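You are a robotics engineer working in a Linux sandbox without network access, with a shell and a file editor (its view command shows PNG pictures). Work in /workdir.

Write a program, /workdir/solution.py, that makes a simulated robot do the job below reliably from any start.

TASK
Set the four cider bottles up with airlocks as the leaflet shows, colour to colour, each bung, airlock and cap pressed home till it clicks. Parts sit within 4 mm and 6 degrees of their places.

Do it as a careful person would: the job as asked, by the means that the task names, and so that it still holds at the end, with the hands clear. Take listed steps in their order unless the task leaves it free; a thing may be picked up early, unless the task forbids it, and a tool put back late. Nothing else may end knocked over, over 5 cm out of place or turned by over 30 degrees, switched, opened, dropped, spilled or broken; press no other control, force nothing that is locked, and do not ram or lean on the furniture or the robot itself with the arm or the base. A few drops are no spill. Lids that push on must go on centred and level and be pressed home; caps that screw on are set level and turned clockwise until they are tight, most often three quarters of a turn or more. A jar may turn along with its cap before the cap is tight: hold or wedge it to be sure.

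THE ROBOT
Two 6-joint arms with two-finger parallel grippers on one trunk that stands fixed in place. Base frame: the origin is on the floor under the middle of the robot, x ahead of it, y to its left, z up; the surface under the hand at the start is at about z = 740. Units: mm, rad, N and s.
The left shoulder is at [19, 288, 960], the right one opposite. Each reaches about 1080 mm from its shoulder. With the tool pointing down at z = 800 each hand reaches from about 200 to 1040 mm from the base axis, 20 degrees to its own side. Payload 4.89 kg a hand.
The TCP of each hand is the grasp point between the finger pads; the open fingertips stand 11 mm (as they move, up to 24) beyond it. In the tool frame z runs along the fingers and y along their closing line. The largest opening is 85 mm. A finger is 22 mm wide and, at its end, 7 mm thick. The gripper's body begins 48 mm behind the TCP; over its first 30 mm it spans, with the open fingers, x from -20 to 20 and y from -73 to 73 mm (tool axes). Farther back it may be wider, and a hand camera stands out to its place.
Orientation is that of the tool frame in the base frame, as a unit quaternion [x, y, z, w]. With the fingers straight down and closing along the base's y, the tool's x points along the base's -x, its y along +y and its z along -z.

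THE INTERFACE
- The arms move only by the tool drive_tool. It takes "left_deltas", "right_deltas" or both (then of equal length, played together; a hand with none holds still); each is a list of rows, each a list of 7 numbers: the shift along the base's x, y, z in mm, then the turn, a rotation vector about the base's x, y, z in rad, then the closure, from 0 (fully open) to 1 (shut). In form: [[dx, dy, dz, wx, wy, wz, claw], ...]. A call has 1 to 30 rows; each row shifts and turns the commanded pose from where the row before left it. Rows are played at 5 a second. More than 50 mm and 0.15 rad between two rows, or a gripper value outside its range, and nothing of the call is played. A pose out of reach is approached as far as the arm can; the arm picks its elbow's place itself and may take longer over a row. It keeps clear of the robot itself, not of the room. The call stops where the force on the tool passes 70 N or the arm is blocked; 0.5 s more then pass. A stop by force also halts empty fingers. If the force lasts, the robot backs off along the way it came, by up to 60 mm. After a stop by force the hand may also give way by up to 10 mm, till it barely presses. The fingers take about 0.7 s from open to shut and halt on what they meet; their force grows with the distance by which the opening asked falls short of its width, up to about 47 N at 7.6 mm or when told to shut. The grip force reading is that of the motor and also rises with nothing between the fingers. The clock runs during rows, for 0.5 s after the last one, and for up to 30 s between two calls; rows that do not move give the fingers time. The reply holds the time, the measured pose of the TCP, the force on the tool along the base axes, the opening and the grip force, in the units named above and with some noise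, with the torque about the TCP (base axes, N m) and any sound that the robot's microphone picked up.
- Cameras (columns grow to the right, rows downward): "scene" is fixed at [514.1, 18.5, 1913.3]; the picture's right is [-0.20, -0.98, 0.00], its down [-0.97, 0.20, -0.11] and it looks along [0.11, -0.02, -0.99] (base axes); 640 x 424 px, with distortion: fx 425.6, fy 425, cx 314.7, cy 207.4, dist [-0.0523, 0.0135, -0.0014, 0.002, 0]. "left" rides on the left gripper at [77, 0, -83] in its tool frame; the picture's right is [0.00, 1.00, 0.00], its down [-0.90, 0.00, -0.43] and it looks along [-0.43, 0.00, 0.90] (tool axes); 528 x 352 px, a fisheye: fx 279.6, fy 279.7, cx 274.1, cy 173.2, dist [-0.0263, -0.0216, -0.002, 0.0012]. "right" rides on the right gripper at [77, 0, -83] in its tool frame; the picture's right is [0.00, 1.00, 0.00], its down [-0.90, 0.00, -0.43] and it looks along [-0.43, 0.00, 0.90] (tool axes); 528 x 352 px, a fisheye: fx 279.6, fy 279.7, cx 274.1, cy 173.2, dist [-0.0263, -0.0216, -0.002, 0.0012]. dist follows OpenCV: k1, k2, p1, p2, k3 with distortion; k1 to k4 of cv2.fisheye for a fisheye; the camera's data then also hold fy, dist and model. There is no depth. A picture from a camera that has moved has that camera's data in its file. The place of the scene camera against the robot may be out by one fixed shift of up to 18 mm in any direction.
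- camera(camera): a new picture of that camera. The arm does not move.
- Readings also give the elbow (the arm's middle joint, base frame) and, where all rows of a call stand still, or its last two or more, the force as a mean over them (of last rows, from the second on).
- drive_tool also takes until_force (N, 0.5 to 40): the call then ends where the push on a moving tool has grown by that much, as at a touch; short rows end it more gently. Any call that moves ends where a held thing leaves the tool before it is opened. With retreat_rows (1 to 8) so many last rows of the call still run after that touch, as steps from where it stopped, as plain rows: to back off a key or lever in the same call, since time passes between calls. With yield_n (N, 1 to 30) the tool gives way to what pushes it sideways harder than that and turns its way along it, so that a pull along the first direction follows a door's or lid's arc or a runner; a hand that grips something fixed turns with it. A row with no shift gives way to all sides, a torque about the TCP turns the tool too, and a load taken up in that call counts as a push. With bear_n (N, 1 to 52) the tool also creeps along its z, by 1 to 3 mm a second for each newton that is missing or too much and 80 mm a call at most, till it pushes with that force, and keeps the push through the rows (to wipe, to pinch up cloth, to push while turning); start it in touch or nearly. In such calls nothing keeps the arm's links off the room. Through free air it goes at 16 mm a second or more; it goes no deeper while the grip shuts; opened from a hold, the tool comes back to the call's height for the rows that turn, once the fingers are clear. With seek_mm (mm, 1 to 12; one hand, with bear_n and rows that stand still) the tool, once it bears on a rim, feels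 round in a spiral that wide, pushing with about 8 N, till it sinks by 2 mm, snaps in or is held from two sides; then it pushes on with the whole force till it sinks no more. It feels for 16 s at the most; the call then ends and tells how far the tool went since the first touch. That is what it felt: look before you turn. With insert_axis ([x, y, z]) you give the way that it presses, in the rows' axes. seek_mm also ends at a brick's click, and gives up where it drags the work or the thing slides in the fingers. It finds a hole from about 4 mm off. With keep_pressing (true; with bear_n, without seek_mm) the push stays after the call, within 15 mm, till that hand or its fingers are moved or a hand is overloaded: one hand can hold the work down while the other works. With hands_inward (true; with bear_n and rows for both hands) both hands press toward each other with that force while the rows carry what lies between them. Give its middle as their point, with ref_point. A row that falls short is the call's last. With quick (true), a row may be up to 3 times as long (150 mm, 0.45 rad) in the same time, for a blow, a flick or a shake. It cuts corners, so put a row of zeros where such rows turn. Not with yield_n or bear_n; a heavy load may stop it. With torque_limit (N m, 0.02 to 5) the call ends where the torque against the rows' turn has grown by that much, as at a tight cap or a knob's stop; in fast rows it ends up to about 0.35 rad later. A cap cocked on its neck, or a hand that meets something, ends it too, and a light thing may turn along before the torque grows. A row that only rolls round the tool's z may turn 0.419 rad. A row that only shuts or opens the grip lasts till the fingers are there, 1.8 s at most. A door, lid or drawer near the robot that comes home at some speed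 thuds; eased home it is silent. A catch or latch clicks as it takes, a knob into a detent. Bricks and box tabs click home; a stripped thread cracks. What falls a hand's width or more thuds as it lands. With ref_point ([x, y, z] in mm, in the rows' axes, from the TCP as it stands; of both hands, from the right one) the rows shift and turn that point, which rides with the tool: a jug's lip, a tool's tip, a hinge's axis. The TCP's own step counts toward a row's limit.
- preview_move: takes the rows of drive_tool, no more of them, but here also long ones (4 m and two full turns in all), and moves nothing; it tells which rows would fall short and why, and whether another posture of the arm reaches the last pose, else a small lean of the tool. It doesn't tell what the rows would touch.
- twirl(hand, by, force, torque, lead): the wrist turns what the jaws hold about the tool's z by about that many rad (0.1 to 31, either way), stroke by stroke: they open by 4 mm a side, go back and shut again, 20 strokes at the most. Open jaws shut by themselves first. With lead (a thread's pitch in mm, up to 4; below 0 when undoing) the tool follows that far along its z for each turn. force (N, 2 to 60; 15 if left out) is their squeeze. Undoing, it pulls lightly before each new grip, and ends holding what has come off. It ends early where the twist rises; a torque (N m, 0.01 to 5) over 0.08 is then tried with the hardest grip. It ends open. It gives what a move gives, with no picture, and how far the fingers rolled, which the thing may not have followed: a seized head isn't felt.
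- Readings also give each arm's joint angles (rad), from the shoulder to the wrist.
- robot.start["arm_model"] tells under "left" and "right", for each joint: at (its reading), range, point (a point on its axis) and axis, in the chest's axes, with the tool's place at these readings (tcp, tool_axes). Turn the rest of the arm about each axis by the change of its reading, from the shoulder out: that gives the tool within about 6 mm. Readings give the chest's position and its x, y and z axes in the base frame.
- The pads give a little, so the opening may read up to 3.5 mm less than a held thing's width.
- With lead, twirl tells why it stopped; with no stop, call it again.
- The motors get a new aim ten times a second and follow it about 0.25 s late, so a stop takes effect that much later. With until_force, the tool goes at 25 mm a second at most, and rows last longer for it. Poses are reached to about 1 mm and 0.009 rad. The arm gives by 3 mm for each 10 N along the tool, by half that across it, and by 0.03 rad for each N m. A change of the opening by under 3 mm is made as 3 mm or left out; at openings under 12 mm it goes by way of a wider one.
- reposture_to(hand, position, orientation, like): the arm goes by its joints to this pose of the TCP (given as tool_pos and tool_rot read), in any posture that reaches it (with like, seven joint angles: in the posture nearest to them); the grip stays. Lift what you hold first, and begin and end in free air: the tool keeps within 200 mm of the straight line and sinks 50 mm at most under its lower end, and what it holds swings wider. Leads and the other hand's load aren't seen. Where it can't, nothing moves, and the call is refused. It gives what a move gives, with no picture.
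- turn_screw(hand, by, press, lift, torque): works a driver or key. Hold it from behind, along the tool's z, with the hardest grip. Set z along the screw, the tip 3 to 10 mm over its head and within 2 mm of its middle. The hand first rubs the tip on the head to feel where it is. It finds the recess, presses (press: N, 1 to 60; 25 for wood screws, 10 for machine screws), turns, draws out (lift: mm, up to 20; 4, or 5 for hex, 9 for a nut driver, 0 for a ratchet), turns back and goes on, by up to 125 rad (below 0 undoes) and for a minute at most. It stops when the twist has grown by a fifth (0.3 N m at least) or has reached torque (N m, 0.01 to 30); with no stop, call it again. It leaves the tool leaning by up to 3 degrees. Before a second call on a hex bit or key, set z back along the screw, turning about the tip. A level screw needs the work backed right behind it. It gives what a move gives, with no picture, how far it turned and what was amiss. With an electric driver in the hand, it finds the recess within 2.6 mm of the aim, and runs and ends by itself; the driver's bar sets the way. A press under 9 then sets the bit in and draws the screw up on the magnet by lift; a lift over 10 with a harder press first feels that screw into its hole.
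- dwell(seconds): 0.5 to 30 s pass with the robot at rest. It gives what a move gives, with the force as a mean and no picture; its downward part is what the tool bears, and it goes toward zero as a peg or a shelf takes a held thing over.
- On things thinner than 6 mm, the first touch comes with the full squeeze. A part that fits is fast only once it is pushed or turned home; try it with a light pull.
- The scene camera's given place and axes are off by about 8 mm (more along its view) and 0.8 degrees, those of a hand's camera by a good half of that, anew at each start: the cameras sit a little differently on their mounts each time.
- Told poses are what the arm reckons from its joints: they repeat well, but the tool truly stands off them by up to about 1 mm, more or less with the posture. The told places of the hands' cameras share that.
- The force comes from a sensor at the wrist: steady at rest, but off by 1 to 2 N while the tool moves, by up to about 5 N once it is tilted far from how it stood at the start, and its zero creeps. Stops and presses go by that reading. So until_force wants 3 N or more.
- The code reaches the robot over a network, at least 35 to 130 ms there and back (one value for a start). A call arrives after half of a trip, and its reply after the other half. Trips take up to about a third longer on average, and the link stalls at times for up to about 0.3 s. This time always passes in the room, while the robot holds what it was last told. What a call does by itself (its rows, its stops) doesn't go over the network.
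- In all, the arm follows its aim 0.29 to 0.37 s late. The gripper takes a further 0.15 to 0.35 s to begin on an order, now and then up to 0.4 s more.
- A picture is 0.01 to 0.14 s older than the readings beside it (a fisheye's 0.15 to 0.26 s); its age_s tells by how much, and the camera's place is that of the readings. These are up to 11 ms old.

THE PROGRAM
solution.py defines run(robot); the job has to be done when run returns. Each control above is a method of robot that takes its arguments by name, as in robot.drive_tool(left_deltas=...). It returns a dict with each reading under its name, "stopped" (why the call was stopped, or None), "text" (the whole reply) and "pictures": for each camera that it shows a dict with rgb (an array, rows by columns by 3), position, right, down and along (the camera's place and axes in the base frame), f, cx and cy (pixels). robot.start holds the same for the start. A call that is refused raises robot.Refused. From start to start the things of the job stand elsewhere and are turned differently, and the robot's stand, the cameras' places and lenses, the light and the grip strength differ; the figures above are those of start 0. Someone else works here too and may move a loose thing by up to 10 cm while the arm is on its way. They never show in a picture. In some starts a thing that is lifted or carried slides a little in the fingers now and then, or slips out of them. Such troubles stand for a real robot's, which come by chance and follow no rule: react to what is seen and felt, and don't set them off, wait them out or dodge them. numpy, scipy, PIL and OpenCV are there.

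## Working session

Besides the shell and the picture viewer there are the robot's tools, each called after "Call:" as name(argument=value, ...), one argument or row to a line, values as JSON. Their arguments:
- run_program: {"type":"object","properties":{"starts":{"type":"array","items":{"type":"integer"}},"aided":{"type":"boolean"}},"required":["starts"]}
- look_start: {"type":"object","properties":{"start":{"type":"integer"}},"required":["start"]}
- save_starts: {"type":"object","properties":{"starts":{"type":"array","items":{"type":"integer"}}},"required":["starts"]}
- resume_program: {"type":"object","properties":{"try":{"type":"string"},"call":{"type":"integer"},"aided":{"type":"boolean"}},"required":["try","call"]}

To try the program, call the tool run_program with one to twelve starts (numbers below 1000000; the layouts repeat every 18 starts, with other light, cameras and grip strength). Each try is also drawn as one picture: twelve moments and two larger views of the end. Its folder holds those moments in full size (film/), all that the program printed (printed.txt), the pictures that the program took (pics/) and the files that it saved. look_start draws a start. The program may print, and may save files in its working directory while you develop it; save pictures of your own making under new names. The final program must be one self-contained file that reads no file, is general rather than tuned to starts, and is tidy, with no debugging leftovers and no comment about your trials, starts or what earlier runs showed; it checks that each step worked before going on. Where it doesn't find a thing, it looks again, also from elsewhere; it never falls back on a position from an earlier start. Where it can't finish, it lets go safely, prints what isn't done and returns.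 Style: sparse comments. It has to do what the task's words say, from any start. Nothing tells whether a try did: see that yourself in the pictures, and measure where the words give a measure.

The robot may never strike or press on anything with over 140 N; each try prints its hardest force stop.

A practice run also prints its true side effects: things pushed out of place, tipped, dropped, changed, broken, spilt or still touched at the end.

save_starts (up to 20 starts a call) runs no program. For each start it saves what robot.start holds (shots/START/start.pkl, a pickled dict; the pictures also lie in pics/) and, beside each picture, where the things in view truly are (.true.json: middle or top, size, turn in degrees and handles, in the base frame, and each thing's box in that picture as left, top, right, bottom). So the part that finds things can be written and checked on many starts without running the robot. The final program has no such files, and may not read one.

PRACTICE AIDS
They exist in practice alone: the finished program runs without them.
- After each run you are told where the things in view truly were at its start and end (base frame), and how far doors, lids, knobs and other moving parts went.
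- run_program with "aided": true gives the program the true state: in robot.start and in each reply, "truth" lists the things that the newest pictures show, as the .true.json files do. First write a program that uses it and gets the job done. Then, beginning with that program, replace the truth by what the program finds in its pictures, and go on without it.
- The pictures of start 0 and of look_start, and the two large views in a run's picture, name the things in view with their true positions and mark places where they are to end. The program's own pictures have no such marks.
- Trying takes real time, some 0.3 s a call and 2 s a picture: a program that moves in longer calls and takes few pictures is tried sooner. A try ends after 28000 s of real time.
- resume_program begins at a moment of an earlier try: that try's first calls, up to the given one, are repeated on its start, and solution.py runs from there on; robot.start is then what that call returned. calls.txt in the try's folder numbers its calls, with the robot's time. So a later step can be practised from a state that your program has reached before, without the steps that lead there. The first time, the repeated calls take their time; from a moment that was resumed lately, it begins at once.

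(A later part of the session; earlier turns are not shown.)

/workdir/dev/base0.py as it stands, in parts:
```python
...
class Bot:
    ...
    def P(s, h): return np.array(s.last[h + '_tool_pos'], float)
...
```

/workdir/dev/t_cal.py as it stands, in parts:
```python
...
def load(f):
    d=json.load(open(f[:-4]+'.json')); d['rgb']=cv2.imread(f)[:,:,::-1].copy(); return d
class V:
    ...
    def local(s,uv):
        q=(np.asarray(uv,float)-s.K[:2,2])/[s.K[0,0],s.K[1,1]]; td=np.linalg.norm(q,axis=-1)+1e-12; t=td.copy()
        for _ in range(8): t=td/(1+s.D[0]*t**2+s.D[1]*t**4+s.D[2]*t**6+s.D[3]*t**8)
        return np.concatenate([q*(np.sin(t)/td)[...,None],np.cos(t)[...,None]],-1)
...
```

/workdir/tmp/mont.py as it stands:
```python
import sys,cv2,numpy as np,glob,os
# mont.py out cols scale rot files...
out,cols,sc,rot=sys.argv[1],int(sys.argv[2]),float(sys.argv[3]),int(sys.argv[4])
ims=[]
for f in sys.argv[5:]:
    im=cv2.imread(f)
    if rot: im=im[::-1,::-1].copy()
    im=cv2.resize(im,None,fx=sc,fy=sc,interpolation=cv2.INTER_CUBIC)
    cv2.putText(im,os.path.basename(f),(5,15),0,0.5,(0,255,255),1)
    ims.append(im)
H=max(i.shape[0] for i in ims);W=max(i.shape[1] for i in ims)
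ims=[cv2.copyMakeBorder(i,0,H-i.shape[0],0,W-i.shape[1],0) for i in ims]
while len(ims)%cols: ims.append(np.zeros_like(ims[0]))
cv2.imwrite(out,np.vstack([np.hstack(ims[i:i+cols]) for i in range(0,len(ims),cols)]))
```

Call:
run_program(
  starts=[0,1,3,5,9,12,14,16],
)

```text
start 0: the program ran to its end; ended at 91 s after 67 calls; force stops 0; side effects: none; picture: runs/004_start0/film.png
truly, at the start (base frame, mm): bottle stand middle [805.0, 0.0, 758.0], turned -90.0 degrees; red label bottle middle [692.0, 251.0, 805.0], turned 142.0 degrees; white float middle [601.0, -17.0, 758.0], turned -101.0 degrees; green label bottle middle [707.0, 529.0, 805.0], turned -41.0 degrees; white float middle [567.0, 308.0, 758.0], turned 171.0 degrees; yellow label bottle middle [902.0, 245.0, 805.0], turned 31.0 degrees; white float middle [923.0, -78.0, 758.0], turned 22.0 degrees; blue label bottle middle [658.0, 51.0, 805.0], turned -92.0 degrees; white float middle [762.0, -342.0, 758.0], turned -23.0 degrees; red bung middle [757.0, 350.0, 753.0], turned -112.0 degrees; red airlock middle [706.0, -230.0, 757.0], turned 72.0 degrees; red dust cap middle [709.0, -31.0, 746.0], turned 98.0 degrees; green bung middle [669.0, 395.0, 753.0], turned 150.0 degrees; green airlock middle [612.0, -150.0, 757.0], turned 88.0 degrees; green dust cap middle [596.0, -388.0, 746.0], turned -29.0 degrees; yellow bung middle [709.0, 150.0, 753.0], turned 16.0 degrees
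truly, at the end (base frame, mm): bottle stand middle [805.0, 0.0, 758.0], turned -90.0 degrees; red label bottle middle [692.0, 251.0, 805.0], turned 142.0 degrees; white float middle [601.0, -17.0, 758.0], turned -101.0 degrees; green label bottle middle [707.0, 529.0, 805.0], turned -41.0 degrees; white float middle [567.0, 308.0, 758.0], turned 171.0 degrees; yellow label bottle middle [902.0, 245.0, 805.0], turned 31.0 degrees; white float middle [923.0, -78.0, 758.0], turned 22.0 degrees; blue label bottle middle [658.0, 51.0, 805.0], turned -92.0 degrees; white float middle [762.0, -342.0, 758.0], turned -23.0 degrees; red bung middle [757.0, 350.0, 753.0], turned -112.0 degrees; red airlock middle [706.0, -230.0, 757.0], turned 72.0 degrees; red dust cap middle [709.0, -31.0, 746.0], turned 98.0 degrees; green bung middle [669.0, 395.0, 753.0], turned 150.0 degrees; green airlock middle [612.0, -150.0, 757.0], turned 88.0 degrees; green dust cap middle [596.0, -388.0, 746.0], turned -29.0 degrees; yellow bung middle [709.0, 150.0, 753.0], turned 16.0 degrees
left [560, 450, 1020] [ 560.2  449.7 1020.2] [ 560.2  450.1 1019.7] None
left [850, 420, 1020] [ 850.1  419.8 1020.9] [ 850.1  419.9 1019.5] None
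left [850, 130, 1020] [ 850.8  130.6 1019.9] [ 850.8  130.6 1020.2] None
left [560, 130, 1020] [ 560.5  130.  1020. ] [ 559.2  129.  1021.1] None
left [700, 180, 960] [700.6 180.8 959.4] [700.4 180.8 959.2] None
left [740, 160, 960] [740.  159.7 960.5] [740.1 159.7 960.3] None
left [720, 200, 950] [720.1 200.9 950.5] [719.9 200.8 950.7] None
left [620, 260, 950] [620.2 259.6 949.9] [620.3 259.2 949.9] None
left [700, 240, 960] [700.9 240.4 960.2] [700.9 240.7 960.1] None
left [760, 220, 960] [759.9 219.3 959.8] [759.8 219.3 960. ] None
right [560, -450, 1020] [ 559.4 -450.1 1020.4] [ 559.3 -450.2 1020.7] None
right [850, -420, 1020] [ 850.2 -421.3 1020.4] [ 850.2 -420.2 1019.4] None
right [850, -130, 1020] [ 850.7 -129.2 1020.3] [ 850.7 -130.  1020.1] None
right [560, -130, 1020] [ 560.9 -129.7 1019.9] [ 560.  -129.5 1020. ] None
right [700, -180, 960] [ 699.6 -179.7  959.6] [ 699.6 -179.8  959.7] None
right [740, -160, 960] [ 740.  -160.4  960. ] [ 740.3 -160.8  959.7] None
right [720, -200, 950] [ 720.2 -200.3  950.7] [ 720.3 -200.3  950.5] None
right [620, -260, 950] [ 620.4 -259.5  948.9] [ 620.5 -259.3  948.8] None
right [700, -240, 960] [ 699.9 -240.6  961.1] [ 699.8 -240.8  960.9] None
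right [760, -220, 960] [ 759.9 -219.4  959.9] [ 759.6 -219.5  959.7] None

start 1: the program ran to its end; ended at 93 s after 67 calls; force stops 0; side effects: none; picture: runs/004_start1/film.png
truly, at the start (base frame, mm): bottle stand middle [861.0, -52.0, 758.0], turned 109.0 degrees; red label bottle middle [828.0, 392.0, 805.0], turned -60.0 degrees; white float middle [691.0, -159.0, 758.0], turned 34.0 degrees; green label bottle middle [1095.0, 234.0, 805.0], turned 29.0 degrees; white float middle [627.0, 111.0, 758.0], turned -162.0 degrees; yellow label bottle middle [945.0, 259.0, 805.0], turned -101.0 degrees; white float middle [644.0, -402.0, 758.0], turned -69.0 degrees; blue label bottle middle [818.0, 281.0, 805.0], turned -115.0 degrees; white float middle [641.0, 186.0, 758.0], turned -158.0 degrees; red bung middle [729.0, 416.0, 753.0], turned 111.0 degrees; red airlock middle [648.0, -526.0, 757.0], turned -19.0 degrees; red dust cap middle [650.0, 24.0, 746.0], turned 64.0 degrees; green bung middle [659.0, 408.0, 753.0], turned -156.0 degrees; green airlock middle [731.0, -321.0, 757.0], turned -100.0 degrees; green dust cap middle [722.0, -430.0, 746.0], turned 155.0 degrees; yellow bung middle [735.0, 224.0, 753.0], turned -94.0 degrees
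truly, at the end (base frame, mm): bottle stand middle [861.0, -52.0, 758.0], turned 109.0 degrees; red label bottle middle [828.0, 392.0, 805.0], turned -60.0 degrees; white float middle [691.0, -159.0, 758.0], turned 34.0 degrees; green label bottle middle [1095.0, 234.0, 805.0], turned 29.0 degrees; white float middle [627.0, 111.0, 758.0], turned -162.0 degrees; yellow label bottle middle [945.0, 259.0, 805.0], turned -101.0 degrees; white float middle [644.0, -402.0, 758.0], turned -69.0 degrees; blue label bottle middle [818.0, 281.0, 805.0], turned -115.0 degrees; white float middle [641.0, 186.0, 758.0], turned -158.0 degrees; red bung middle [729.0, 416.0, 753.0], turned 111.0 degrees; red airlock middle [648.0, -526.0, 757.0], turned -19.0 degrees; red dust cap middle [650.0, 24.0, 746.0], turned 64.0 degrees; green bung middle [659.0, 408.0, 753.0], turned -156.0 degrees; green airlock middle [731.0, -321.0, 757.0], turned -100.0 degrees; green dust cap middle [722.0, -430.0, 746.0], turned 155.0 degrees; yellow bung middle [735.0, 224.0, 753.0], turned -94.0 degrees
left [560, 450, 1020] [ 560.4  449.8 1020.3] [ 560.2  450.2 1020.3] None
left [850, 420, 1020] [ 850.5  419.7 1020.4] [ 850.5  419.7 1020.2] None
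left [850, 130, 1020] [ 850.2  131.  1021.1] [ 849.4  130.3 1019.7] None
left [560, 130, 1020] [ 561.5  130.2 1020.4] [ 560.9  130.9 1020.5] None
left [700, 180, 960] [699.8 179.4 960.5] [699.8 179.5 960.2] None
left [740, 160, 960] [739.8 159.6 960.1] [740.  159.9 960.1] None
left [720, 200, 950] [720.2 199.5 950.4] [720.3 199.4 950.2] None
left [620, 260, 950] [619.7 259.7 949.9] [619.8 259.5 950. ] None
left [700, 240, 960] [699.9 240.1 960.3] [700.3 240.5 960. ] None
left [760, 220, 960] [760.2 219.7 960.1] [760.  219.7 959.9] None
right [560, -450, 1020] [ 560.5 -450.6 1020.2] [ 560.3 -450.9 1020.4] None
right [850, -420, 1020] [ 849.1 -419.9 1020.2] [ 850.  -419.2 1019.2] None
right [850, -130, 1020] [ 850.1 -131.5 1020. ] [ 850.1 -130.2 1020. ] None
right [560, -130, 1020] [ 559.8 -130.4 1019.7] [ 560.2 -130.3 1019.5] None
right [700, -180, 960] [ 700.5 -180.1  960.4] [ 700.3 -180.   960.5] None
right [740, -160, 960] [ 740.1 -159.7  959.6] [ 740.1 -159.7  959.7] None
right [720, -200, 950] [ 720.  -200.5  949.9] [ 720.1 -200.3  949.9] None
right [620, -260, 950] [ 620.4 -259.8  950.2] [ 620.5 -259.6  950.1] None
right [700, -240, 960] [ 700.  -239.3  960.2] [ 699.8 -239.6  959.9] None
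right [760, -220, 960] [ 760.2 -220.7  959.7] [ 760.1 -220.7  959.9] None

start 3: the program ran to its end; ended at 86 s after 67 calls; force stops 0; side effects: none; picture: runs/004_start3/film.png
truly, at the start (base frame, mm): bottle stand middle [705.0, 0.0, 758.0], turned -90.0 degrees; red label bottle middle [904.0, 345.0, 805.0], turned -137.0 degrees; white float middle [493.0, 217.0, 758.0], turned 28.0 degrees; green label bottle middle [624.0, 453.0, 805.0], turned 180.0 degrees; white float middle [462.0, 103.0, 758.0], turned 98.0 degrees; yellow label bottle middle [814.0, 101.0, 805.0], turned 104.0 degrees; white float middle [616.0, -33.0, 758.0], turned -171.0 degrees; blue label bottle middle [554.0, 58.0, 805.0], turned 134.0 degrees; white float middle [611.0, -73.0, 758.0], turned -173.0 degrees; red bung middle [514.0, 268.0, 753.0], turned -86.0 degrees; red airlock middle [564.0, -256.0, 757.0], turned 43.0 degrees; red dust cap middle [594.0, -171.0, 746.0], turned -33.0 degrees; green bung middle [550.0, 200.0, 753.0], turned 127.0 degrees; green airlock middle [655.0, -482.0, 779.0], turned -4.0 degrees; green dust cap middle [469.0, -183.0, 746.0], turned -132.0 degrees; yellow bung middle [550.0, 373.0, 753.0], turned -151.0 degrees
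truly, at the end (base frame, mm): bottle stand middle [705.0, 0.0, 758.0], turned -90.0 degrees; red label bottle middle [904.0, 345.0, 805.0], turned -137.0 degrees; white float middle [493.0, 217.0, 758.0], turned 28.0 degrees; green label bottle middle [624.0, 453.0, 805.0], turned 180.0 degrees; white float middle [462.0, 103.0, 758.0], turned 98.0 degrees; yellow label bottle middle [814.0, 101.0, 805.0], turned 104.0 degrees; white float middle [616.0, -33.0, 758.0], turned -171.0 degrees; blue label bottle middle [554.0, 58.0, 805.0], turned 134.0 degrees; white float middle [611.0, -73.0, 758.0], turned -173.0 degrees; red bung middle [514.0, 268.0, 753.0], turned -86.0 degrees; red airlock middle [564.0, -256.0, 757.0], turned 43.0 degrees; red dust cap middle [594.0, -171.0, 746.0], turned -33.0 degrees; green bung middle [550.0, 200.0, 753.0], turned 127.0 degrees; green airlock middle [655.0, -482.0, 779.0], turned -4.0 degrees; green dust cap middle [469.0, -183.0, 746.0], turned -132.0 degrees; yellow bung middle [550.0, 373.0, 753.0], turned -151.0 degrees
left [560, 450, 1020] [ 560.1  450.1 1019.9] [ 560.   450.1 1019.9] None
left [850, 420, 1020] [ 849.3  420.8 1020.5] [ 849.6  419.9 1019.7] None
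left [850, 130, 1020] [ 850.1  130.4 1019.8] [ 850.1  130.5 1019.8] None
left [560, 130, 1020] [ 560.4  129.8 1020.2] [ 560.8  129.8 1020.3] None
left [700, 180, 960] [700.3 179.8 959.7] [700.2 179.8 959.7] None
left [740, 160, 960] [739.9 160.7 959.8] [739.8 160.6 959.6] None
left [720, 200, 950] [719.7 200.6 950. ] [719.6 200.5 950.1] None
left [620, 260, 950] [620.1 259.3 949.7] [620.1 259.1 949.7] None
left [700, 240, 960] [700.3 240.3 959.9] [700.3 240.3 960.1] None
left [760, 220, 960] [760.4 220.5 960.6] [760.2 220.6 960.5] None
right [560, -450, 1020] [ 559.9 -450.2 1020. ] [ 559.9 -450.2 1019.8] None
right [850, -420, 1020] [ 849.5 -419.1 1019.1] [ 849.5 -419.3 1019.1] None
right [850, -130, 1020] [ 850.3 -129.9 1020.8] [ 850.6 -130.3 1020.3] None
right [560, -130, 1020] [ 559.8 -131.  1020.9] [ 560.1 -130.8 1020.5] None
right [700, -180, 960] [ 700.3 -179.8  960.4] [ 700.1 -179.9  960.5] None
right [740, -160, 960] [ 740.3 -160.1  959.6] [ 740.4 -160.3  959.6] None
right [720, -200, 950] [ 718.9 -199.8  949.8] [ 718.8 -199.8  949.8] None
right [620, -260, 950] [ 619.8 -259.9  949.6] [ 619.9 -260.   949.6] None
right [700, -240, 960] [ 699.6 -239.8  960. ] [ 699.5 -240.   959.7] None
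right [760, -220, 960] [ 760.8 -220.5  960. ] [ 760.5 -220.5  959.9] None

start 5: the program ran to its end; ended at 81 s after 67 calls; force stops 0; side effects: none; picture: runs/004_start5/film.png
truly, at the start (base frame, mm): bottle stand middle [853.0, -43.0, 758.0], turned -89.0 degrees; red label bottle middle [868.0, 211.0, 805.0], turned -80.0 degrees; white float middle [677.0, -132.0, 758.0], turned 129.0 degrees; green label bottle middle [722.0, 470.0, 805.0], turned -53.0 degrees; white float middle [737.0, 11.0, 758.0], turned 0.0 degrees; yellow label bottle middle [957.0, 19.0, 805.0], turned 8.0 degrees; white float middle [642.0, 146.0, 758.0], turned 89.0 degrees; blue label bottle middle [881.0, 335.0, 805.0], turned -26.0 degrees; white float middle [745.0, -119.0, 758.0], turned 27.0 degrees; red bung middle [698.0, 161.0, 753.0], turned 59.0 degrees; red airlock middle [1001.0, -302.0, 757.0], turned -142.0 degrees; red dust cap middle [630.0, -249.0, 746.0], turned 123.0 degrees; green bung middle [619.0, -25.0, 753.0], turned 65.0 degrees; green airlock middle [791.0, -335.0, 757.0], turned 123.0 degrees; green dust cap middle [671.0, -442.0, 746.0], turned 174.0 degrees; yellow bung middle [709.0, 239.0, 753.0], turned 13.0 degrees
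truly, at the end (base frame, mm): bottle stand middle [853.0, -43.0, 758.0], turned -89.0 degrees; red label bottle middle [868.0, 211.0, 805.0], turned -80.0 degrees; white float middle [677.0, -132.0, 758.0], turned 129.0 degrees; green label bottle middle [722.0, 470.0, 805.0], turned -53.0 degrees; white float middle [737.0, 11.0, 758.0], turned 0.0 degrees; yellow label bottle middle [957.0, 19.0, 805.0], turned 8.0 degrees; white float middle [642.0, 146.0, 758.0], turned 89.0 degrees; blue label bottle middle [881.0, 335.0, 805.0], turned -26.0 degrees; white float middle [745.0, -119.0, 758.0], turned 27.0 degrees; red bung middle [698.0, 161.0, 753.0], turned 59.0 degrees; red airlock middle [1001.0, -302.0, 757.0], turned -142.0 degrees; red dust cap middle [630.0, -249.0, 746.0], turned 123.0 degrees; green bung middle [619.0, -25.0, 753.0], turned 65.0 degrees; green airlock middle [791.0, -335.0, 757.0], turned 123.0 degrees; green dust cap middle [671.0, -442.0, 746.0], turned 174.0 degrees; yellow bung middle [709.0, 239.0, 753.0], turned 13.0 degrees
left [560, 450, 1020] [ 560.   450.  1020.1] [ 560.   450.2 1019.9] None
left [850, 420, 1020] [ 849.4  420.7 1020.1] [ 849.4  420.7 1020.2] None
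left [850, 130, 1020] [ 849.5  129.5 1020. ] [ 850.5  129.9 1019.8] None
left [560, 130, 1020] [ 559.   130.1 1019.6] [ 559.4  130.  1019.9] None
left [700, 180, 960] [700.8 179.2 959.6] [700.6 179.2 959.6] None
left [740, 160, 960] [739.5 160.4 960.1] [739.3 160.6 960.2] None
left [720, 200, 950] [719.9 200.3 950.4] [720.  200.2 950.1] None
left [620, 260, 950] [619.8 259.4 950.4] [620.  259.6 950.7] None
left [700, 240, 960] [699.8 239.  959.8] [699.9 238.9 960.1] None
left [760, 220, 960] [759.9 220.4 959.8] [759.7 220.4 959.8] None
right [560, -450, 1020] [ 559.4 -449.9 1020.3] [ 559.5 -450.1 1019.8] None
right [850, -420, 1020] [ 850.5 -419.8 1020.2] [ 850.2 -420.3 1019.5] None
right [850, -130, 1020] [ 850.3 -128.8 1019.7] [ 850.5 -129.9 1020.6] None
right [560, -130, 1020] [ 559.4 -129.6 1019.5] [ 559.9 -129.4 1019.7] None
right [700, -180, 960] [ 699.6 -180.2  960.2] [ 699.4 -180.2  960.2] None
right [740, -160, 960] [ 739.8 -160.3  960.6] [ 740.1 -160.5  960.4] None
right [720, -200, 950] [ 720.9 -199.6  950. ] [ 720.8 -199.7  950.1] None
right [620, -260, 950] [ 619.7 -259.7  950.9] [ 619.8 -259.6  951. ] None
right [700, -240, 960] [ 699.5 -240.   959.8] [ 699.4 -240.   959.5] None
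right [760, -220, 960] [ 761.2 -219.7  960.1] [ 760.2 -220.1  960.6] None

start 9: the program ran to its end; ended at 89 s after 67 calls; force stops 0; side effects: none; picture: runs/004_start9/film.png
truly, at the start (base frame, mm): bottle stand middle [787.0, 97.0, 758.0], turned -85.0 degrees; red label bottle middle [918.0, 471.0, 805.0], turned -89.0 degrees; white float middle [686.0, -11.0, 758.0], turned -166.0 degrees; green label bottle middle [610.0, 504.0, 805.0], turned 75.0 degrees; white float middle [741.0, 342.0, 758.0], turned -60.0 degrees; yellow label bottle middle [926.0, 372.0, 805.0], turned 175.0 degrees; white float middle [892.0, 49.0, 758.0], turned 152.0 degrees; blue label bottle middle [909.0, 265.0, 805.0], turned 79.0 degrees; white float middle [681.0, 138.0, 758.0], turned 32.0 degrees; red bung middle [632.0, 277.0, 753.0], turned 29.0 degrees; red airlock middle [676.0, -156.0, 757.0], turned 18.0 degrees; red dust cap middle [585.0, -272.0, 746.0], turned 177.0 degrees; green bung middle [673.0, 51.0, 753.0], turned -151.0 degrees; green airlock middle [593.0, -148.0, 757.0], turned -80.0 degrees; green dust cap middle [1009.0, -246.0, 746.0], turned -40.0 degrees; yellow bung middle [648.0, 343.0, 753.0], turned 97.0 degrees
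truly, at the end (base frame, mm): bottle stand middle [787.0, 97.0, 758.0], turned -85.0 degrees; red label bottle middle [918.0, 471.0, 805.0], turned -89.0 degrees; white float middle [686.0, -11.0, 758.0], turned -166.0 degrees; green label bottle middle [610.0, 504.0, 805.0], turned 75.0 degrees; white float middle [741.0, 342.0, 758.0], turned -60.0 degrees; yellow label bottle middle [926.0, 372.0, 805.0], turned 175.0 degrees; white float middle [892.0, 49.0, 758.0], turned 152.0 degrees; blue label bottle middle [909.0, 265.0, 805.0], turned 79.0 degrees; white float middle [681.0, 138.0, 758.0], turned 32.0 degrees; red bung middle [632.0, 277.0, 753.0], turned 29.0 degrees; red airlock middle [676.0, -156.0, 757.0], turned 18.0 degrees; red dust cap middle [585.0, -272.0, 746.0], turned 177.0 degrees; green bung middle [673.0, 51.0, 753.0], turned -151.0 degrees; green airlock middle [593.0, -148.0, 757.0], turned -80.0 degrees; green dust cap middle [1009.0, -246.0, 746.0], turned -40.0 degrees; yellow bung middle [648.0, 343.0, 753.0], turned 97.0 degrees
left [560, 450, 1020] [ 560.4  450.3 1020.3] [ 560.2  450.6 1020.2] None
left [850, 420, 1020] [ 849.2  420.3 1021. ] [ 849.7  419.6 1020.1] None
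left [850, 130, 1020] [ 850.   131.1 1020.6] [ 850.   129.7 1020.5] None
left [560, 130, 1020] [ 559.9  129.9 1019.4] [ 560.3  130.1 1019.5] None
left [700, 180, 960] [700.3 179.4 960.3] [700.1 179.5 960.2] None
left [740, 160, 960] [739.9 160.2 959.6] [740.  160.4 959.6] None
left [720, 200, 950] [720.3 200.  950.5] [720.4 199.9 950.4] None
left [620, 260, 950] [619.  259.9 949.9] [619.  259.7 949.9] None
left [700, 240, 960] [700.  239.8 960.6] [700.1 240.1 960.5] None
left [760, 220, 960] [760.  220.1 960. ] [759.8 220.1 959.7] None
right [560, -450, 1020] [ 559.9 -449.8 1019.8] [ 559.6 -449.9 1020. ] None
right [850, -420, 1020] [ 849.4 -420.8 1021.2] [ 850.2 -420.2 1019.8] None
right [850, -130, 1020] [ 849.6 -128.6 1020.6] [ 850.2 -129.5 1020.3] None
right [560, -130, 1020] [ 559.6 -130.4 1020.4] [ 559.9 -130.3 1020.4] None
right [700, -180, 960] [ 699.9 -180.2  960.6] [ 699.7 -180.3  960.4] None
right [740, -160, 960] [ 739.8 -159.2  958.9] [ 740.  -159.5  958.9] None
right [720, -200, 950] [ 720.7 -200.4  950.7] [ 720.7 -200.4  950.9] None
right [620, -260, 950] [ 619.4 -259.9  949.9] [ 619.6 -259.6  950.1] None
right [700, -240, 960] [ 699.5 -239.4  959.8] [ 699.4 -239.6  959.5] None
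right [760, -220, 960] [ 760.7 -220.8  960.2] [ 760.6 -220.9  960.2] None

start 12: the program ran to its end; ended at 86 s after 67 calls; force stops 0; side effects: none; picture: runs/004_start12/film.png
truly, at the start (base frame, mm): bottle stand middle [805.0, 100.0, 758.0], turned -90.0 degrees; red label bottle middle [563.0, 504.0, 805.0], turned 126.0 degrees; white float middle [611.0, 192.0, 758.0], turned 48.0 degrees; green label bottle middle [754.0, 467.0, 805.0], turned -107.0 degrees; white float middle [925.0, 126.0, 758.0], turned 99.0 degrees; yellow label bottle middle [885.0, 400.0, 805.0], turned -87.0 degrees; white float middle [690.0, 246.0, 758.0], turned 66.0 degrees; blue label bottle middle [762.0, 340.0, 805.0], turned -166.0 degrees; white float middle [657.0, -56.0, 758.0], turned -53.0 degrees; red bung middle [836.0, 491.0, 753.0], turned 12.0 degrees; red airlock middle [580.0, -118.0, 757.0], turned -103.0 degrees; red dust cap middle [891.0, 8.0, 746.0], turned -98.0 degrees; green bung middle [641.0, 45.0, 753.0], turned -6.0 degrees; green airlock middle [911.0, -234.0, 757.0], turned -111.0 degrees; green dust cap middle [721.0, -359.0, 746.0], turned -50.0 degrees; yellow bung middle [650.0, 433.0, 753.0], turned -83.0 degrees
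truly, at the end (base frame, mm): bottle stand middle [805.0, 100.0, 758.0], turned -90.0 degrees; red label bottle middle [563.0, 504.0, 805.0], turned 126.0 degrees; white float middle [611.0, 192.0, 758.0], turned 48.0 degrees; green label bottle middle [754.0, 467.0, 805.0], turned -107.0 degrees; white float middle [925.0, 126.0, 758.0], turned 99.0 degrees; yellow label bottle middle [885.0, 400.0, 805.0], turned -87.0 degrees; white float middle [690.0, 246.0, 758.0], turned 66.0 degrees; blue label bottle middle [762.0, 340.0, 805.0], turned -166.0 degrees; white float middle [657.0, -56.0, 758.0], turned -53.0 degrees; red bung middle [836.0, 491.0, 753.0], turned 12.0 degrees; red airlock middle [580.0, -118.0, 757.0], turned -103.0 degrees; red dust cap middle [891.0, 8.0, 746.0], turned -98.0 degrees; green bung middle [641.0, 45.0, 753.0], turned -6.0 degrees; green airlock middle [911.0, -234.0, 757.0], turned -111.0 degrees; green dust cap middle [721.0, -359.0, 746.0], turned -50.0 degrees; yellow bung middle [650.0, 433.0, 753.0], turned -83.0 degrees
left [560, 450, 1020] [ 559.2  449.8 1020.1] [ 559.1  450.1 1020.2] None
left [850, 420, 1020] [ 850.8  419.8 1019.2] [ 850.5  420.1 1020.1] None
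left [850, 130, 1020] [ 849.9  129.7 1020.5] [ 850.   129.9 1020.4] None
left [560, 130, 1020] [ 559.6  130.4 1019.7] [ 559.9  130.3 1019.7] None
left [700, 180, 960] [700.1 180.  959.9] [699.9 180.  959.9] None
left [740, 160, 960] [739.7 159.4 960.2] [740.1 159.1 960.2] None
left [720, 200, 950] [720.5 200.4 950.3] [720.6 200.4 950.1] None
left [620, 260, 950] [619.3 260.2 950.3] [619.4 260.1 950.4] None
left [700, 240, 960] [700.3 239.8 959.9] [700.3 240.  959.7] None
left [760, 220, 960] [760.3 219.6 959.4] [760.  219.8 959.7] None
right [560, -450, 1020] [ 560.4 -449.6 1019.1] [ 560.2 -449.7 1019.1] None
right [850, -420, 1020] [ 849.5 -420.6 1020.6] [ 849.4 -420.7 1020.2] None
right [850, -130, 1020] [ 850.3 -131.7 1020.3] [ 850.8 -130.6 1020.4] None
right [560, -130, 1020] [ 559.7 -130.  1019.4] [ 559.9 -129.8 1019.1] None
right [700, -180, 960] [ 699.5 -180.2  960.5] [ 699.3 -180.2  960.5] None
right [740, -160, 960] [ 740.7 -159.4  959.8] [ 740.7 -159.7  959.8] None
right [720, -200, 950] [ 719.9 -200.7  950.7] [ 719.8 -200.3  950.4] None
right [620, -260, 950] [ 620.  -259.8  950.2] [ 620.  -259.6  950.2] None
right [700, -240, 960] [ 700.3 -239.7  959.4] [ 700.  -240.   959.2] None
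right [760, -220, 960] [ 759.7 -219.6  960. ] [ 759.7 -219.8  960.3] None

start 14: the program ran to its end; ended at 86 s after 67 calls; force stops 0; side effects: none; picture: runs/004_start14/film.png
truly, at the start (base frame, mm): bottle stand middle [755.0, 150.0, 758.0], turned -90.0 degrees; red label bottle middle [816.0, 475.0, 805.0], turned -130.0 degrees; white float middle [652.0, 172.0, 758.0], turned 22.0 degrees; green label bottle middle [729.0, 661.0, 805.0], turned -44.0 degrees; white float middle [539.0, 66.0, 758.0], turned 165.0 degrees; yellow label bottle middle [866.0, 136.0, 805.0], turned -163.0 degrees; white float middle [643.0, 126.0, 758.0], turned 13.0 degrees; blue label bottle middle [600.0, 344.0, 805.0], turned 100.0 degrees; white float middle [649.0, -71.0, 758.0], turned -102.0 degrees; red bung middle [541.0, 455.0, 753.0], turned 161.0 degrees; red airlock middle [853.0, -183.0, 757.0], turned 52.0 degrees; red dust cap middle [514.0, -93.0, 746.0], turned -17.0 degrees; green bung middle [731.0, 572.0, 753.0], turned -157.0 degrees; green airlock middle [724.0, -340.0, 757.0], turned -119.0 degrees; green dust cap middle [667.0, 44.0, 746.0], turned 104.0 degrees; yellow bung middle [510.0, 341.0, 753.0], turned 179.0 degrees
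truly, at the end (base frame, mm): bottle stand middle [755.0, 150.0, 758.0], turned -90.0 degrees; red label bottle middle [816.0, 475.0, 805.0], turned -130.0 degrees; white float middle [652.0, 172.0, 758.0], turned 22.0 degrees; green label bottle middle [729.0, 661.0, 805.0], turned -44.0 degrees; white float middle [539.0, 66.0, 758.0], turned 165.0 degrees; yellow label bottle middle [866.0, 136.0, 805.0], turned -163.0 degrees; white float middle [643.0, 126.0, 758.0], turned 13.0 degrees; blue label bottle middle [600.0, 344.0, 805.0], turned 100.0 degrees; white float middle [649.0, -71.0, 758.0], turned -102.0 degrees; red bung middle [541.0, 455.0, 753.0], turned 161.0 degrees; red airlock middle [853.0, -183.0, 757.0], turned 52.0 degrees; red dust cap middle [514.0, -93.0, 746.0], turned -17.0 degrees; green bung middle [731.0, 572.0, 753.0], turned -157.0 degrees; green airlock middle [724.0, -340.0, 757.0], turned -119.0 degrees; green dust cap middle [667.0, 44.0, 746.0], turned 104.0 degrees; yellow bung middle [510.0, 341.0, 753.0], turned 179.0 degrees
left [560, 450, 1020] [ 559.8  450.8 1019.9] [ 559.6  451.2 1020.1] None
left [850, 420, 1020] [ 849.3  420.  1021.4] [ 850.2  419.4 1020.3] None
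left [850, 130, 1020] [ 850.4  129.8 1020.4] [ 850.3  130.2 1020.5] None
left [560, 130, 1020] [ 559.5  130.3 1019.6] [ 560.   130.3 1019.6] None
left [700, 180, 960] [700.  180.1 960.3] [700.1 180.1 960.2] None
left [740, 160, 960] [739.9 159.7 960.5] [740.3 159.7 960.2] None
left [720, 200, 950] [719.8 200.7 950.3] [719.8 200.6 950.4] None
left [620, 260, 950] [619.9 259.9 950.9] [620.1 259.6 950.8] None
left [700, 240, 960] [699.9 239.4 960.4] [700.  239.6 960.2] None
left [760, 220, 960] [760.4 220.5 960.1] [760.2 220.5 960.2] None
right [560, -450, 1020] [ 559.7 -449.8 1019.9] [ 559.6 -449.9 1019.9] None
right [850, -420, 1020] [ 850.1 -419.7 1020. ] [ 850.  -420.2 1019.8] None
right [850, -130, 1020] [ 850.8 -130.6 1020.4] [ 850.  -129.5 1020.3] None
right [560, -130, 1020] [ 560.3 -130.1 1019.8] [ 560.3 -129.9 1020. ] None
right [700, -180, 960] [ 700.6 -180.7  959.1] [ 700.5 -180.4  959.7] None
right [740, -160, 960] [ 739.8 -159.4  960. ] [ 739.9 -159.6  959.8] None
right [720, -200, 950] [ 720.  -201.1  949.9] [ 720.  -201.1  949.9] None
right [620, -260, 950] [ 619.9 -259.8  949.7] [ 620.  -259.5  949.7] None
right [700, -240, 960] [ 700.1 -239.8  960.4] [ 700.  -240.   960.2] None
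right [760, -220, 960] [ 759.9 -220.1  959.8] [ 759.7 -220.   959.9] None

start 16: the program ran to its end; ended at 79 s after 67 calls; force stops 0; side effects: none; picture: runs/004_start16/film.png
truly, at the start (base frame, mm): bottle stand middle [731.0, 98.0, 758.0], turned -90.0 degrees; red label bottle middle [854.0, 528.0, 805.0], turned 122.0 degrees; white float middle [540.0, 26.0, 758.0], turned 88.0 degrees; green label bottle middle [683.0, 472.0, 805.0], turned -31.0 degrees; white float middle [822.0, 197.0, 758.0], turned -174.0 degrees; yellow label bottle middle [987.0, 401.0, 805.0], turned 45.0 degrees; white float middle [623.0, 39.0, 758.0], turned 5.0 degrees; blue label bottle middle [570.0, 232.0, 805.0], turned -40.0 degrees; white float middle [832.0, 17.0, 758.0], turned -106.0 degrees; red bung middle [552.0, 362.0, 753.0], turned 68.0 degrees; red airlock middle [538.0, -269.0, 757.0], turned -166.0 degrees; red dust cap middle [866.0, 77.0, 746.0], turned -58.0 degrees; green bung middle [592.0, 116.0, 753.0], turned 70.0 degrees; green airlock middle [605.0, -159.0, 757.0], turned -92.0 degrees; green dust cap middle [883.0, -270.0, 746.0], turned -95.0 degrees; yellow bung middle [714.0, 350.0, 753.0], turned -71.0 degrees
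truly, at the end (base frame, mm): bottle stand middle [731.0, 98.0, 758.0], turned -90.0 degrees; red label bottle middle [854.0, 528.0, 805.0], turned 122.0 degrees; white float middle [540.0, 26.0, 758.0], turned 88.0 degrees; green label bottle middle [683.0, 472.0, 805.0], turned -31.0 degrees; white float middle [822.0, 197.0, 758.0], turned -174.0 degrees; yellow label bottle middle [987.0, 401.0, 805.0], turned 45.0 degrees; white float middle [623.0, 39.0, 758.0], turned 5.0 degrees; blue label bottle middle [570.0, 232.0, 805.0], turned -40.0 degrees; white float middle [832.0, 17.0, 758.0], turned -106.0 degrees; red bung middle [552.0, 362.0, 753.0], turned 68.0 degrees; red airlock middle [538.0, -269.0, 757.0], turned -166.0 degrees; red dust cap middle [866.0, 77.0, 746.0], turned -58.0 degrees; green bung middle [592.0, 116.0, 753.0], turned 70.0 degrees; green airlock middle [605.0, -159.0, 757.0], turned -92.0 degrees; green dust cap middle [883.0, -270.0, 746.0], turned -95.0 degrees; yellow bung middle [714.0, 350.0, 753.0], turned -71.0 degrees
left [560, 450, 1020] [ 560.1  449.6 1020.3] [ 560.1  449.8 1020.2] None
left [850, 420, 1020] [ 849.5  420.  1019.4] [ 849.5  419.8 1019.8] None
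left [850, 130, 1020] [ 850.5  130.4 1019.4] [ 850.5  130.3 1019.9] None
left [560, 130, 1020] [ 559.9  130.2 1020.1] [ 560.   130.2 1020. ] None
left [700, 180, 960] [700.2 179.5 960.1] [700.2 179.6 959.9] None
left [740, 160, 960] [739.7 159.6 959.8] [739.8 159.9 959.8] None
left [720, 200, 950] [720.4 200.2 950.1] [720.4 200.2 950. ] None
left [620, 260, 950] [618.6 259.4 950. ] [618.8 259.1 950.1] None
left [700, 240, 960] [701.  239.7 960. ] [701.  239.9 960. ] None
left [760, 220, 960] [760.4 219.8 959.7] [760.3 219.7 959.9] None
right [560, -450, 1020] [ 560.3 -449.6 1019.9] [ 560.1 -450.  1020.1] None
right [850, -420, 1020] [ 850.2 -419.8 1021.3] [ 849.8 -420.1 1020.4] None
right [850, -130, 1020] [ 850.1 -129.6 1019.6] [ 850.1 -129.8 1019.8] None
right [560, -130, 1020] [ 559.4 -130.  1019.7] [ 559.8 -130.1 1019.7] None
right [700, -180, 960] [ 700.2 -179.5  960.2] [ 700.2 -179.5  960.1] None
right [740, -160, 960] [ 739.8 -160.1  960.6] [ 740.3 -160.2  960.1] None
right [720, -200, 950] [ 720.5 -199.2  950.7] [ 720.5 -199.2  950.6] None
right [620, -260, 950] [ 619.2 -260.5  949.3] [ 619.3 -260.5  949.2] None
right [700, -240, 960] [ 700.1 -240.1  959.7] [ 700.1 -240.2  959.8] None
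right [760, -220, 960] [ 760.2 -219.8  960. ] [ 760.2 -220.1  959.8] None
```

```bash
cd /workdir
python3 - <<'E'
import glob,cv2,numpy as np
ms=[]
for s in (0,1,3,5):
  for h in ('left','right'):
    a=np.array([cv2.imread(f) for f in glob.glob(f'/workdir/runs/004_start{s}/pics/*_{h}.png')])
    ms.append(np.median(a,0).astype(np.uint8))
g=np.array([cv2.cvtColor(m,cv2.COLOR_BGR2GRAY)<70 for m in ms]).mean(0)
cv2.imwrite('/workdir/tmp/a.png',np.hstack([ms[3],cv2.cvtColor((g*255).astype(np.uint8),cv2.COLOR_GRAY2BGR)]))
E
python3 tmp/mont.py tmp/b.png 4 0.75 1 $(ls runs/004_start1/pics/*_left.png | tail -10) $(ls runs/004_start1/pics/*_right.png | tail -10)
```

```text
(no output)
```

View /workdir/tmp/a.png

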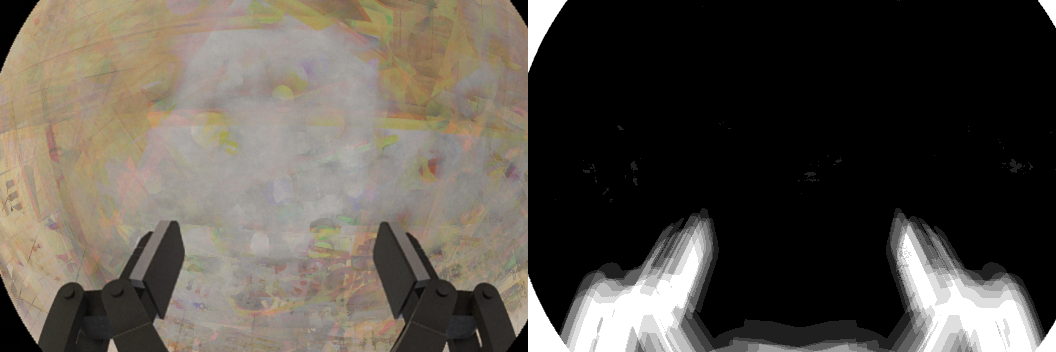

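View /workdir/tmp/b.png

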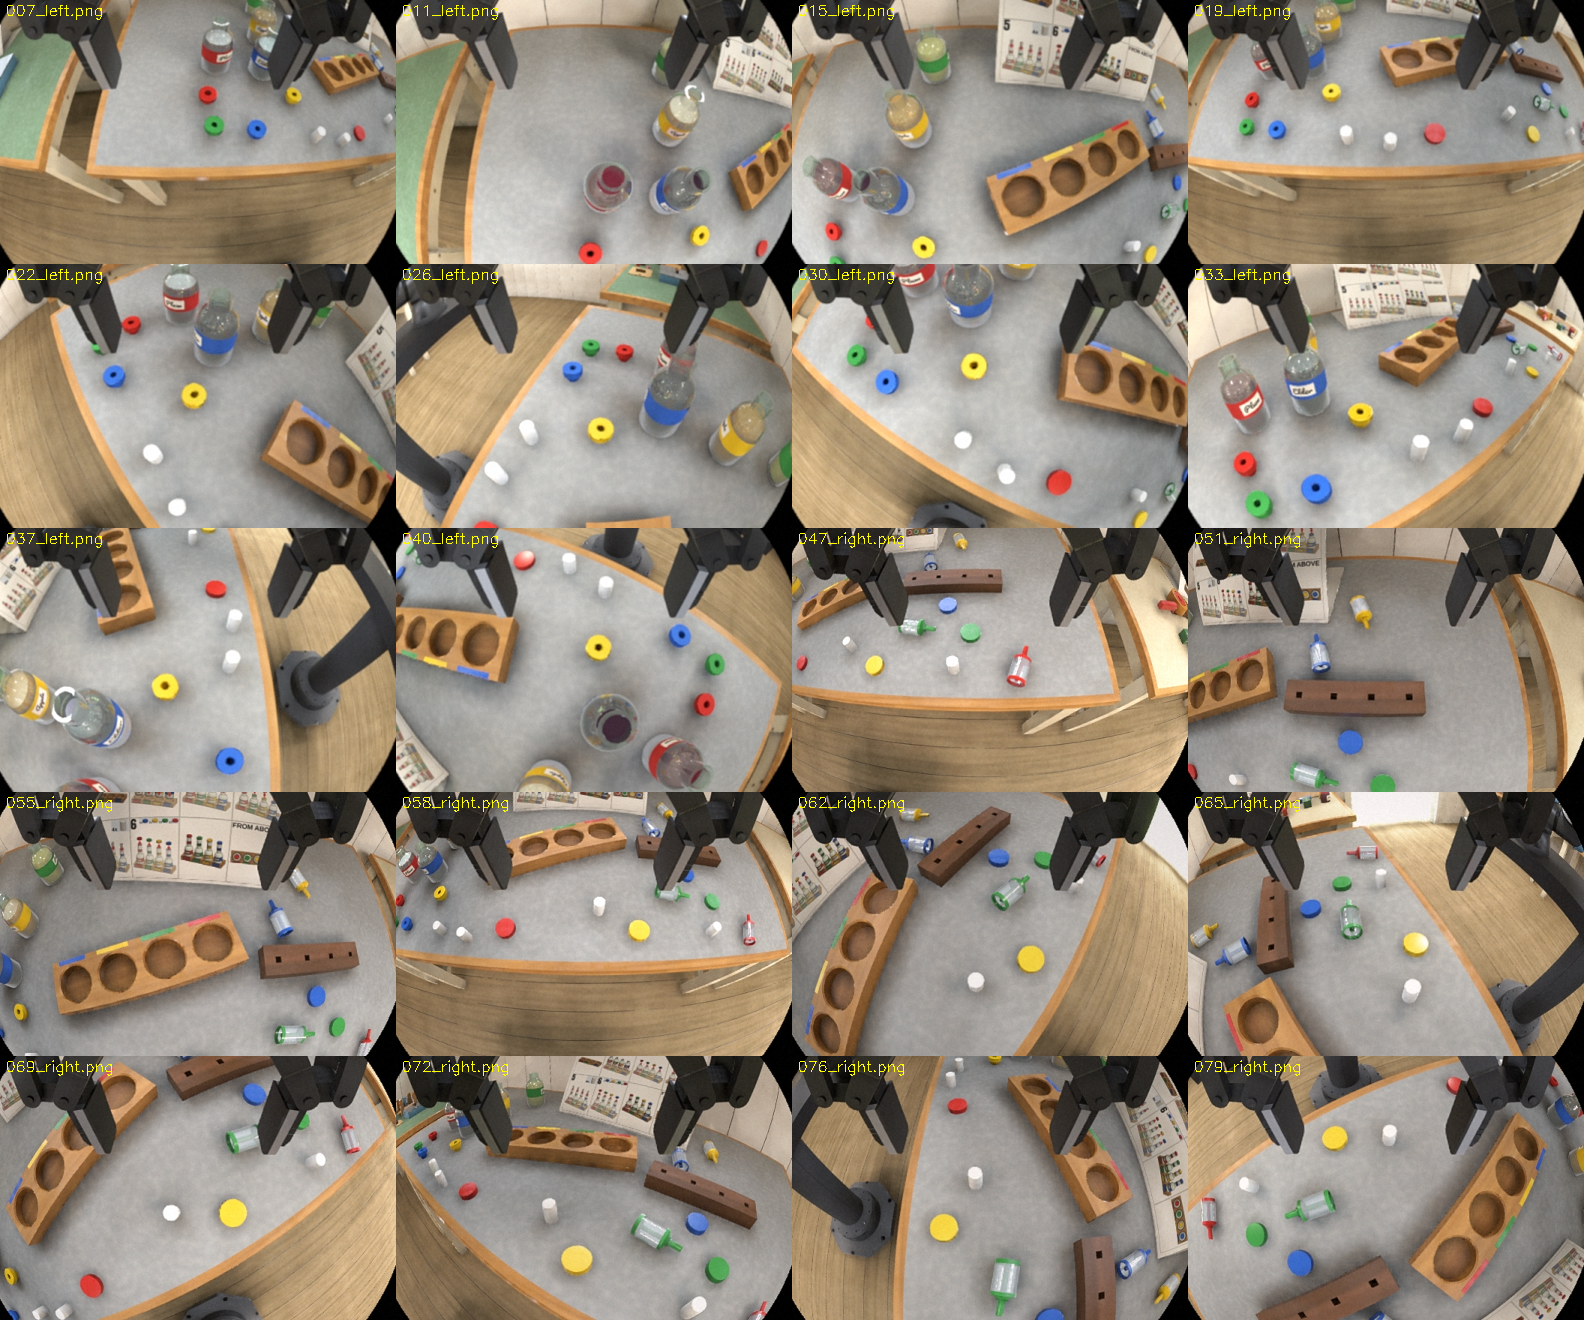

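```bash
cd /workdir && cat > dev/t_cal2.py <<'E'
from t_cal import *
def feats(vs):
    g=np.array([cv2.GaussianBlur(v.rgb.max(2),(0,0),1) for v in vs])
    dark=np.percentile(g,75,axis=0)<95
    dark=cv2.dilate(dark.astype(np.uint8),np.ones((21,21),np.uint8))
    sift=cv2.SIFT_create(700,contrastThreshold=0.015,enable_precise_upscale=True)
    for v in vs:
        k,d=sift.detectAndCompute(cv2.cvtColor(v.rgb,cv2.COLOR_RGB2GRAY),1-dark)
        uv=np.array([p.pt for p in k]); v.F=(uv,v.local(uv),np.sqrt(d/d.sum(1,keepdims=True)))
def calib(vs):
    I,J,A,B=[],[],[],[]
    for i in range(len(vs)):
        for j in range(i):
            a=vs[i].F[1]@vs[i].R0.T; b=vs[j].F[1]@vs[j].R0.T; t=vs[j].p0-vs[i].p0
            na,nb=np.cross(t,a),np.cross(t,b)
            e=280*(na@b.T)/np.sqrt((na**2).sum(1)[:,None]+(nb**2).sum(1)[None])
            D=np.sqrt(np.maximum(2-2*vs[i].F[2]@vs[j].F[2].T,0)); D[np.abs(e)>15]=2
            k=D.argmin(1); s=np.partition(D,1,axis=1); ok=(s[:,0]<0.8*s[:,1])&(s[:,0]<0.5)&(D.argmin(0)[k]==np.arange(len(k)))
            for q in np.nonzero(ok)[0]: I.append(i);J.append(j);A.append(vs[i].F[1][q]);B.append(vs[j].F[1][k[q]])
    I,J,A,B=map(np.array,(I,J,A,B)); R0=np.array([v.R0 for v in vs]); P0=np.array([v.p0 for v in vs])
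    def res(m):
        R=R0@Rot.from_rotvec(m[3:]).as_matrix(); P=P0+R0@m[:3]
        a=np.einsum('nij,nj->ni',R[I],A); b=np.einsum('nij,nj->ni',R[J],B); t=P[J]-P[I]
        na,nb=np.cross(t,a),np.cross(t,b)
        return 280*np.sum(na*b,1)/np.sqrt(np.sum(na**2+nb**2,1))
    m=np.zeros(6)
    for sc in (3,1,0.4):
        o=least_squares(res,m,loss='cauchy',f_scale=sc,x_scale=[1,1,1,.003,.003,.003]); m=o.x
    r=res(m); cov=np.linalg.inv(o.jac.T@o.jac)*0.3**2
    print(len(I),(abs(r)<1).sum(),'med',np.median(abs(r)).round(3),'m',m[:3].round(2),np.degrees(m[3:]).round(2),'sd',np.sqrt(np.diag(cov))[:3].round(2),np.degrees(np.sqrt(np.diag(cov))[3:]).round(2))
    return m
if __name__=='__main__':
 for s in (0,1,3,5):
  for h in ('left','right'):
    vs=[V(load(f)) for f in sorted(glob.glob(f'runs/004_start{s}/pics/*_{h}.png'))]
    t=time.time(); feats(vs); print(s,h); m=calib(vs); np.save(f'tmp/m_{s}_{h}.npy',m)
    calib(vs[::2]); calib(vs[1::2])
E
python3 dev/t_cal2.py
```

```text
0 left
1995 1290 med 0.431 m [ 1.14  5.47 -8.72] [-0.06 -0.03  0.13] sd [0.08 0.11 0.18] [0.01 0.01 0.01]
501 333 med 0.396 m [ 1.72  6.17 -9.75] [-0.04 -0.1   0.16] sd [0.22 0.26 0.36] [0.03 0.03 0.04]
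434 291 med 0.386 m [ 1.93  5.26 -7.22] [-0.02 -0.11  0.11] sd [0.21 0.36 0.44] [0.05 0.02 0.03]
0 right
2261 1196 med 0.827 m [2.56 0.09 8.15] [-0.26 -0.45  0.31] sd [0.09 0.11 0.18] [0.01 0.01 0.01]
572 291 med 0.964 m [ 2.69 -0.08  7.89] [-0.3  -0.48  0.3 ] sd [0.23 0.27 0.34] [0.03 0.03 0.04]
412 233 med 0.624 m [2.53 0.63 8.75] [-0.15 -0.49  0.37] sd [0.2  0.4  0.44] [0.05 0.02 0.03]
1 left
2155 1145 med 0.82 m [ 5.18 -1.97  8.25] [ 0.08 -0.58  0.3 ] sd [0.1  0.12 0.23] [0.01 0.01 0.01]
572 306 med 0.772 m [ 5.44 -2.84  9.29] [ 0.07 -0.57  0.17] sd [0.23 0.33 0.43] [0.03 0.03 0.04]
438 238 med 0.769 m [ 6.82 -0.69  7.76] [ 0.18 -0.69  0.42] sd [0.17 0.38 0.57] [0.05 0.02 0.03]
1 right
2051 1020 med 1.017 m [-2.08  1.62  3.73] [-0.28 -0.18 -0.37] sd [0.1  0.13 0.22] [0.02 0.01 0.01]
505 246 med 1.214 m [-1.41  1.16  4.17] [-0.3  -0.25 -0.28] sd [0.28 0.28 0.38] [0.03 0.04 0.04]
409 202 med 1.128 m [-1.7   2.92  3.76] [-0.1  -0.22 -0.4 ] sd [0.22 0.42 0.59] [0.05 0.02 0.03]
3 left
1824 1049 med 0.623 m [2.4  3.98 0.63] [-0.1  -0.01 -0.04] sd [0.11 0.12 0.2 ] [0.02 0.02 0.01]
409 236 med 0.652 m [ 3.3   4.99 -0.35] [-0.04 -0.14  0.12] sd [0.29 0.35 0.44] [0.05 0.04 0.04]
373 215 med 0.627 m [2.02 4.16 0.54] [-0.05  0.05 -0.01] sd [0.19 0.31 0.38] [0.05 0.03 0.03]
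3 right
2725 1719 med 0.494 m [ 3.41  2.61 -0.95] [-0.27  0.11 -0.51] sd [0.08 0.09 0.14] [0.01 0.01 0.01]
708 442 med 0.479 m [ 3.68  2.2  -0.75] [-0.33  0.09 -0.56] sd [0.17 0.18 0.25] [0.02 0.02 0.02]
468 260 med 0.59 m [ 3.56  3.29 -0.3 ] [-0.06  0.09 -0.42] sd [0.17 0.26 0.35] [0.04 0.02 0.02]
5 left
1848 989 med 0.791 m [-0.87  0.45 -0.93] [-0.49 -0.04 -0.19] sd [0.08 0.16 0.26] [0.02 0.01 0.02]
509 280 med 0.686 m [-0.93  0.86 -1.29] [-0.48 -0.04 -0.17] sd [0.24 0.35 0.41] [0.03 0.04 0.04]
337 181 med 0.799 m [-1.02 -0.04  1.09] [-0.41 -0.07 -0.02] sd [0.24 0.41 0.56] [0.05 0.03 0.04]
5 right
2151 1125 med 0.846 m [-3.26  2.63 -0.18] [-0.48 -0.19  0.26] sd [0.09 0.14 0.2 ] [0.02 0.01 0.01]
438 197 med 1.418 m [-4.13  2.62 -0.04] [-0.53 -0.09  0.2 ] sd [0.26 0.34 0.39] [0.04 0.04 0.04]
492 259 med 0.805 m [-3.29  3.29 -0.6 ] [-0.38 -0.21  0.29] sd [0.13 0.28 0.47] [0.03 0.02 0.03]
```

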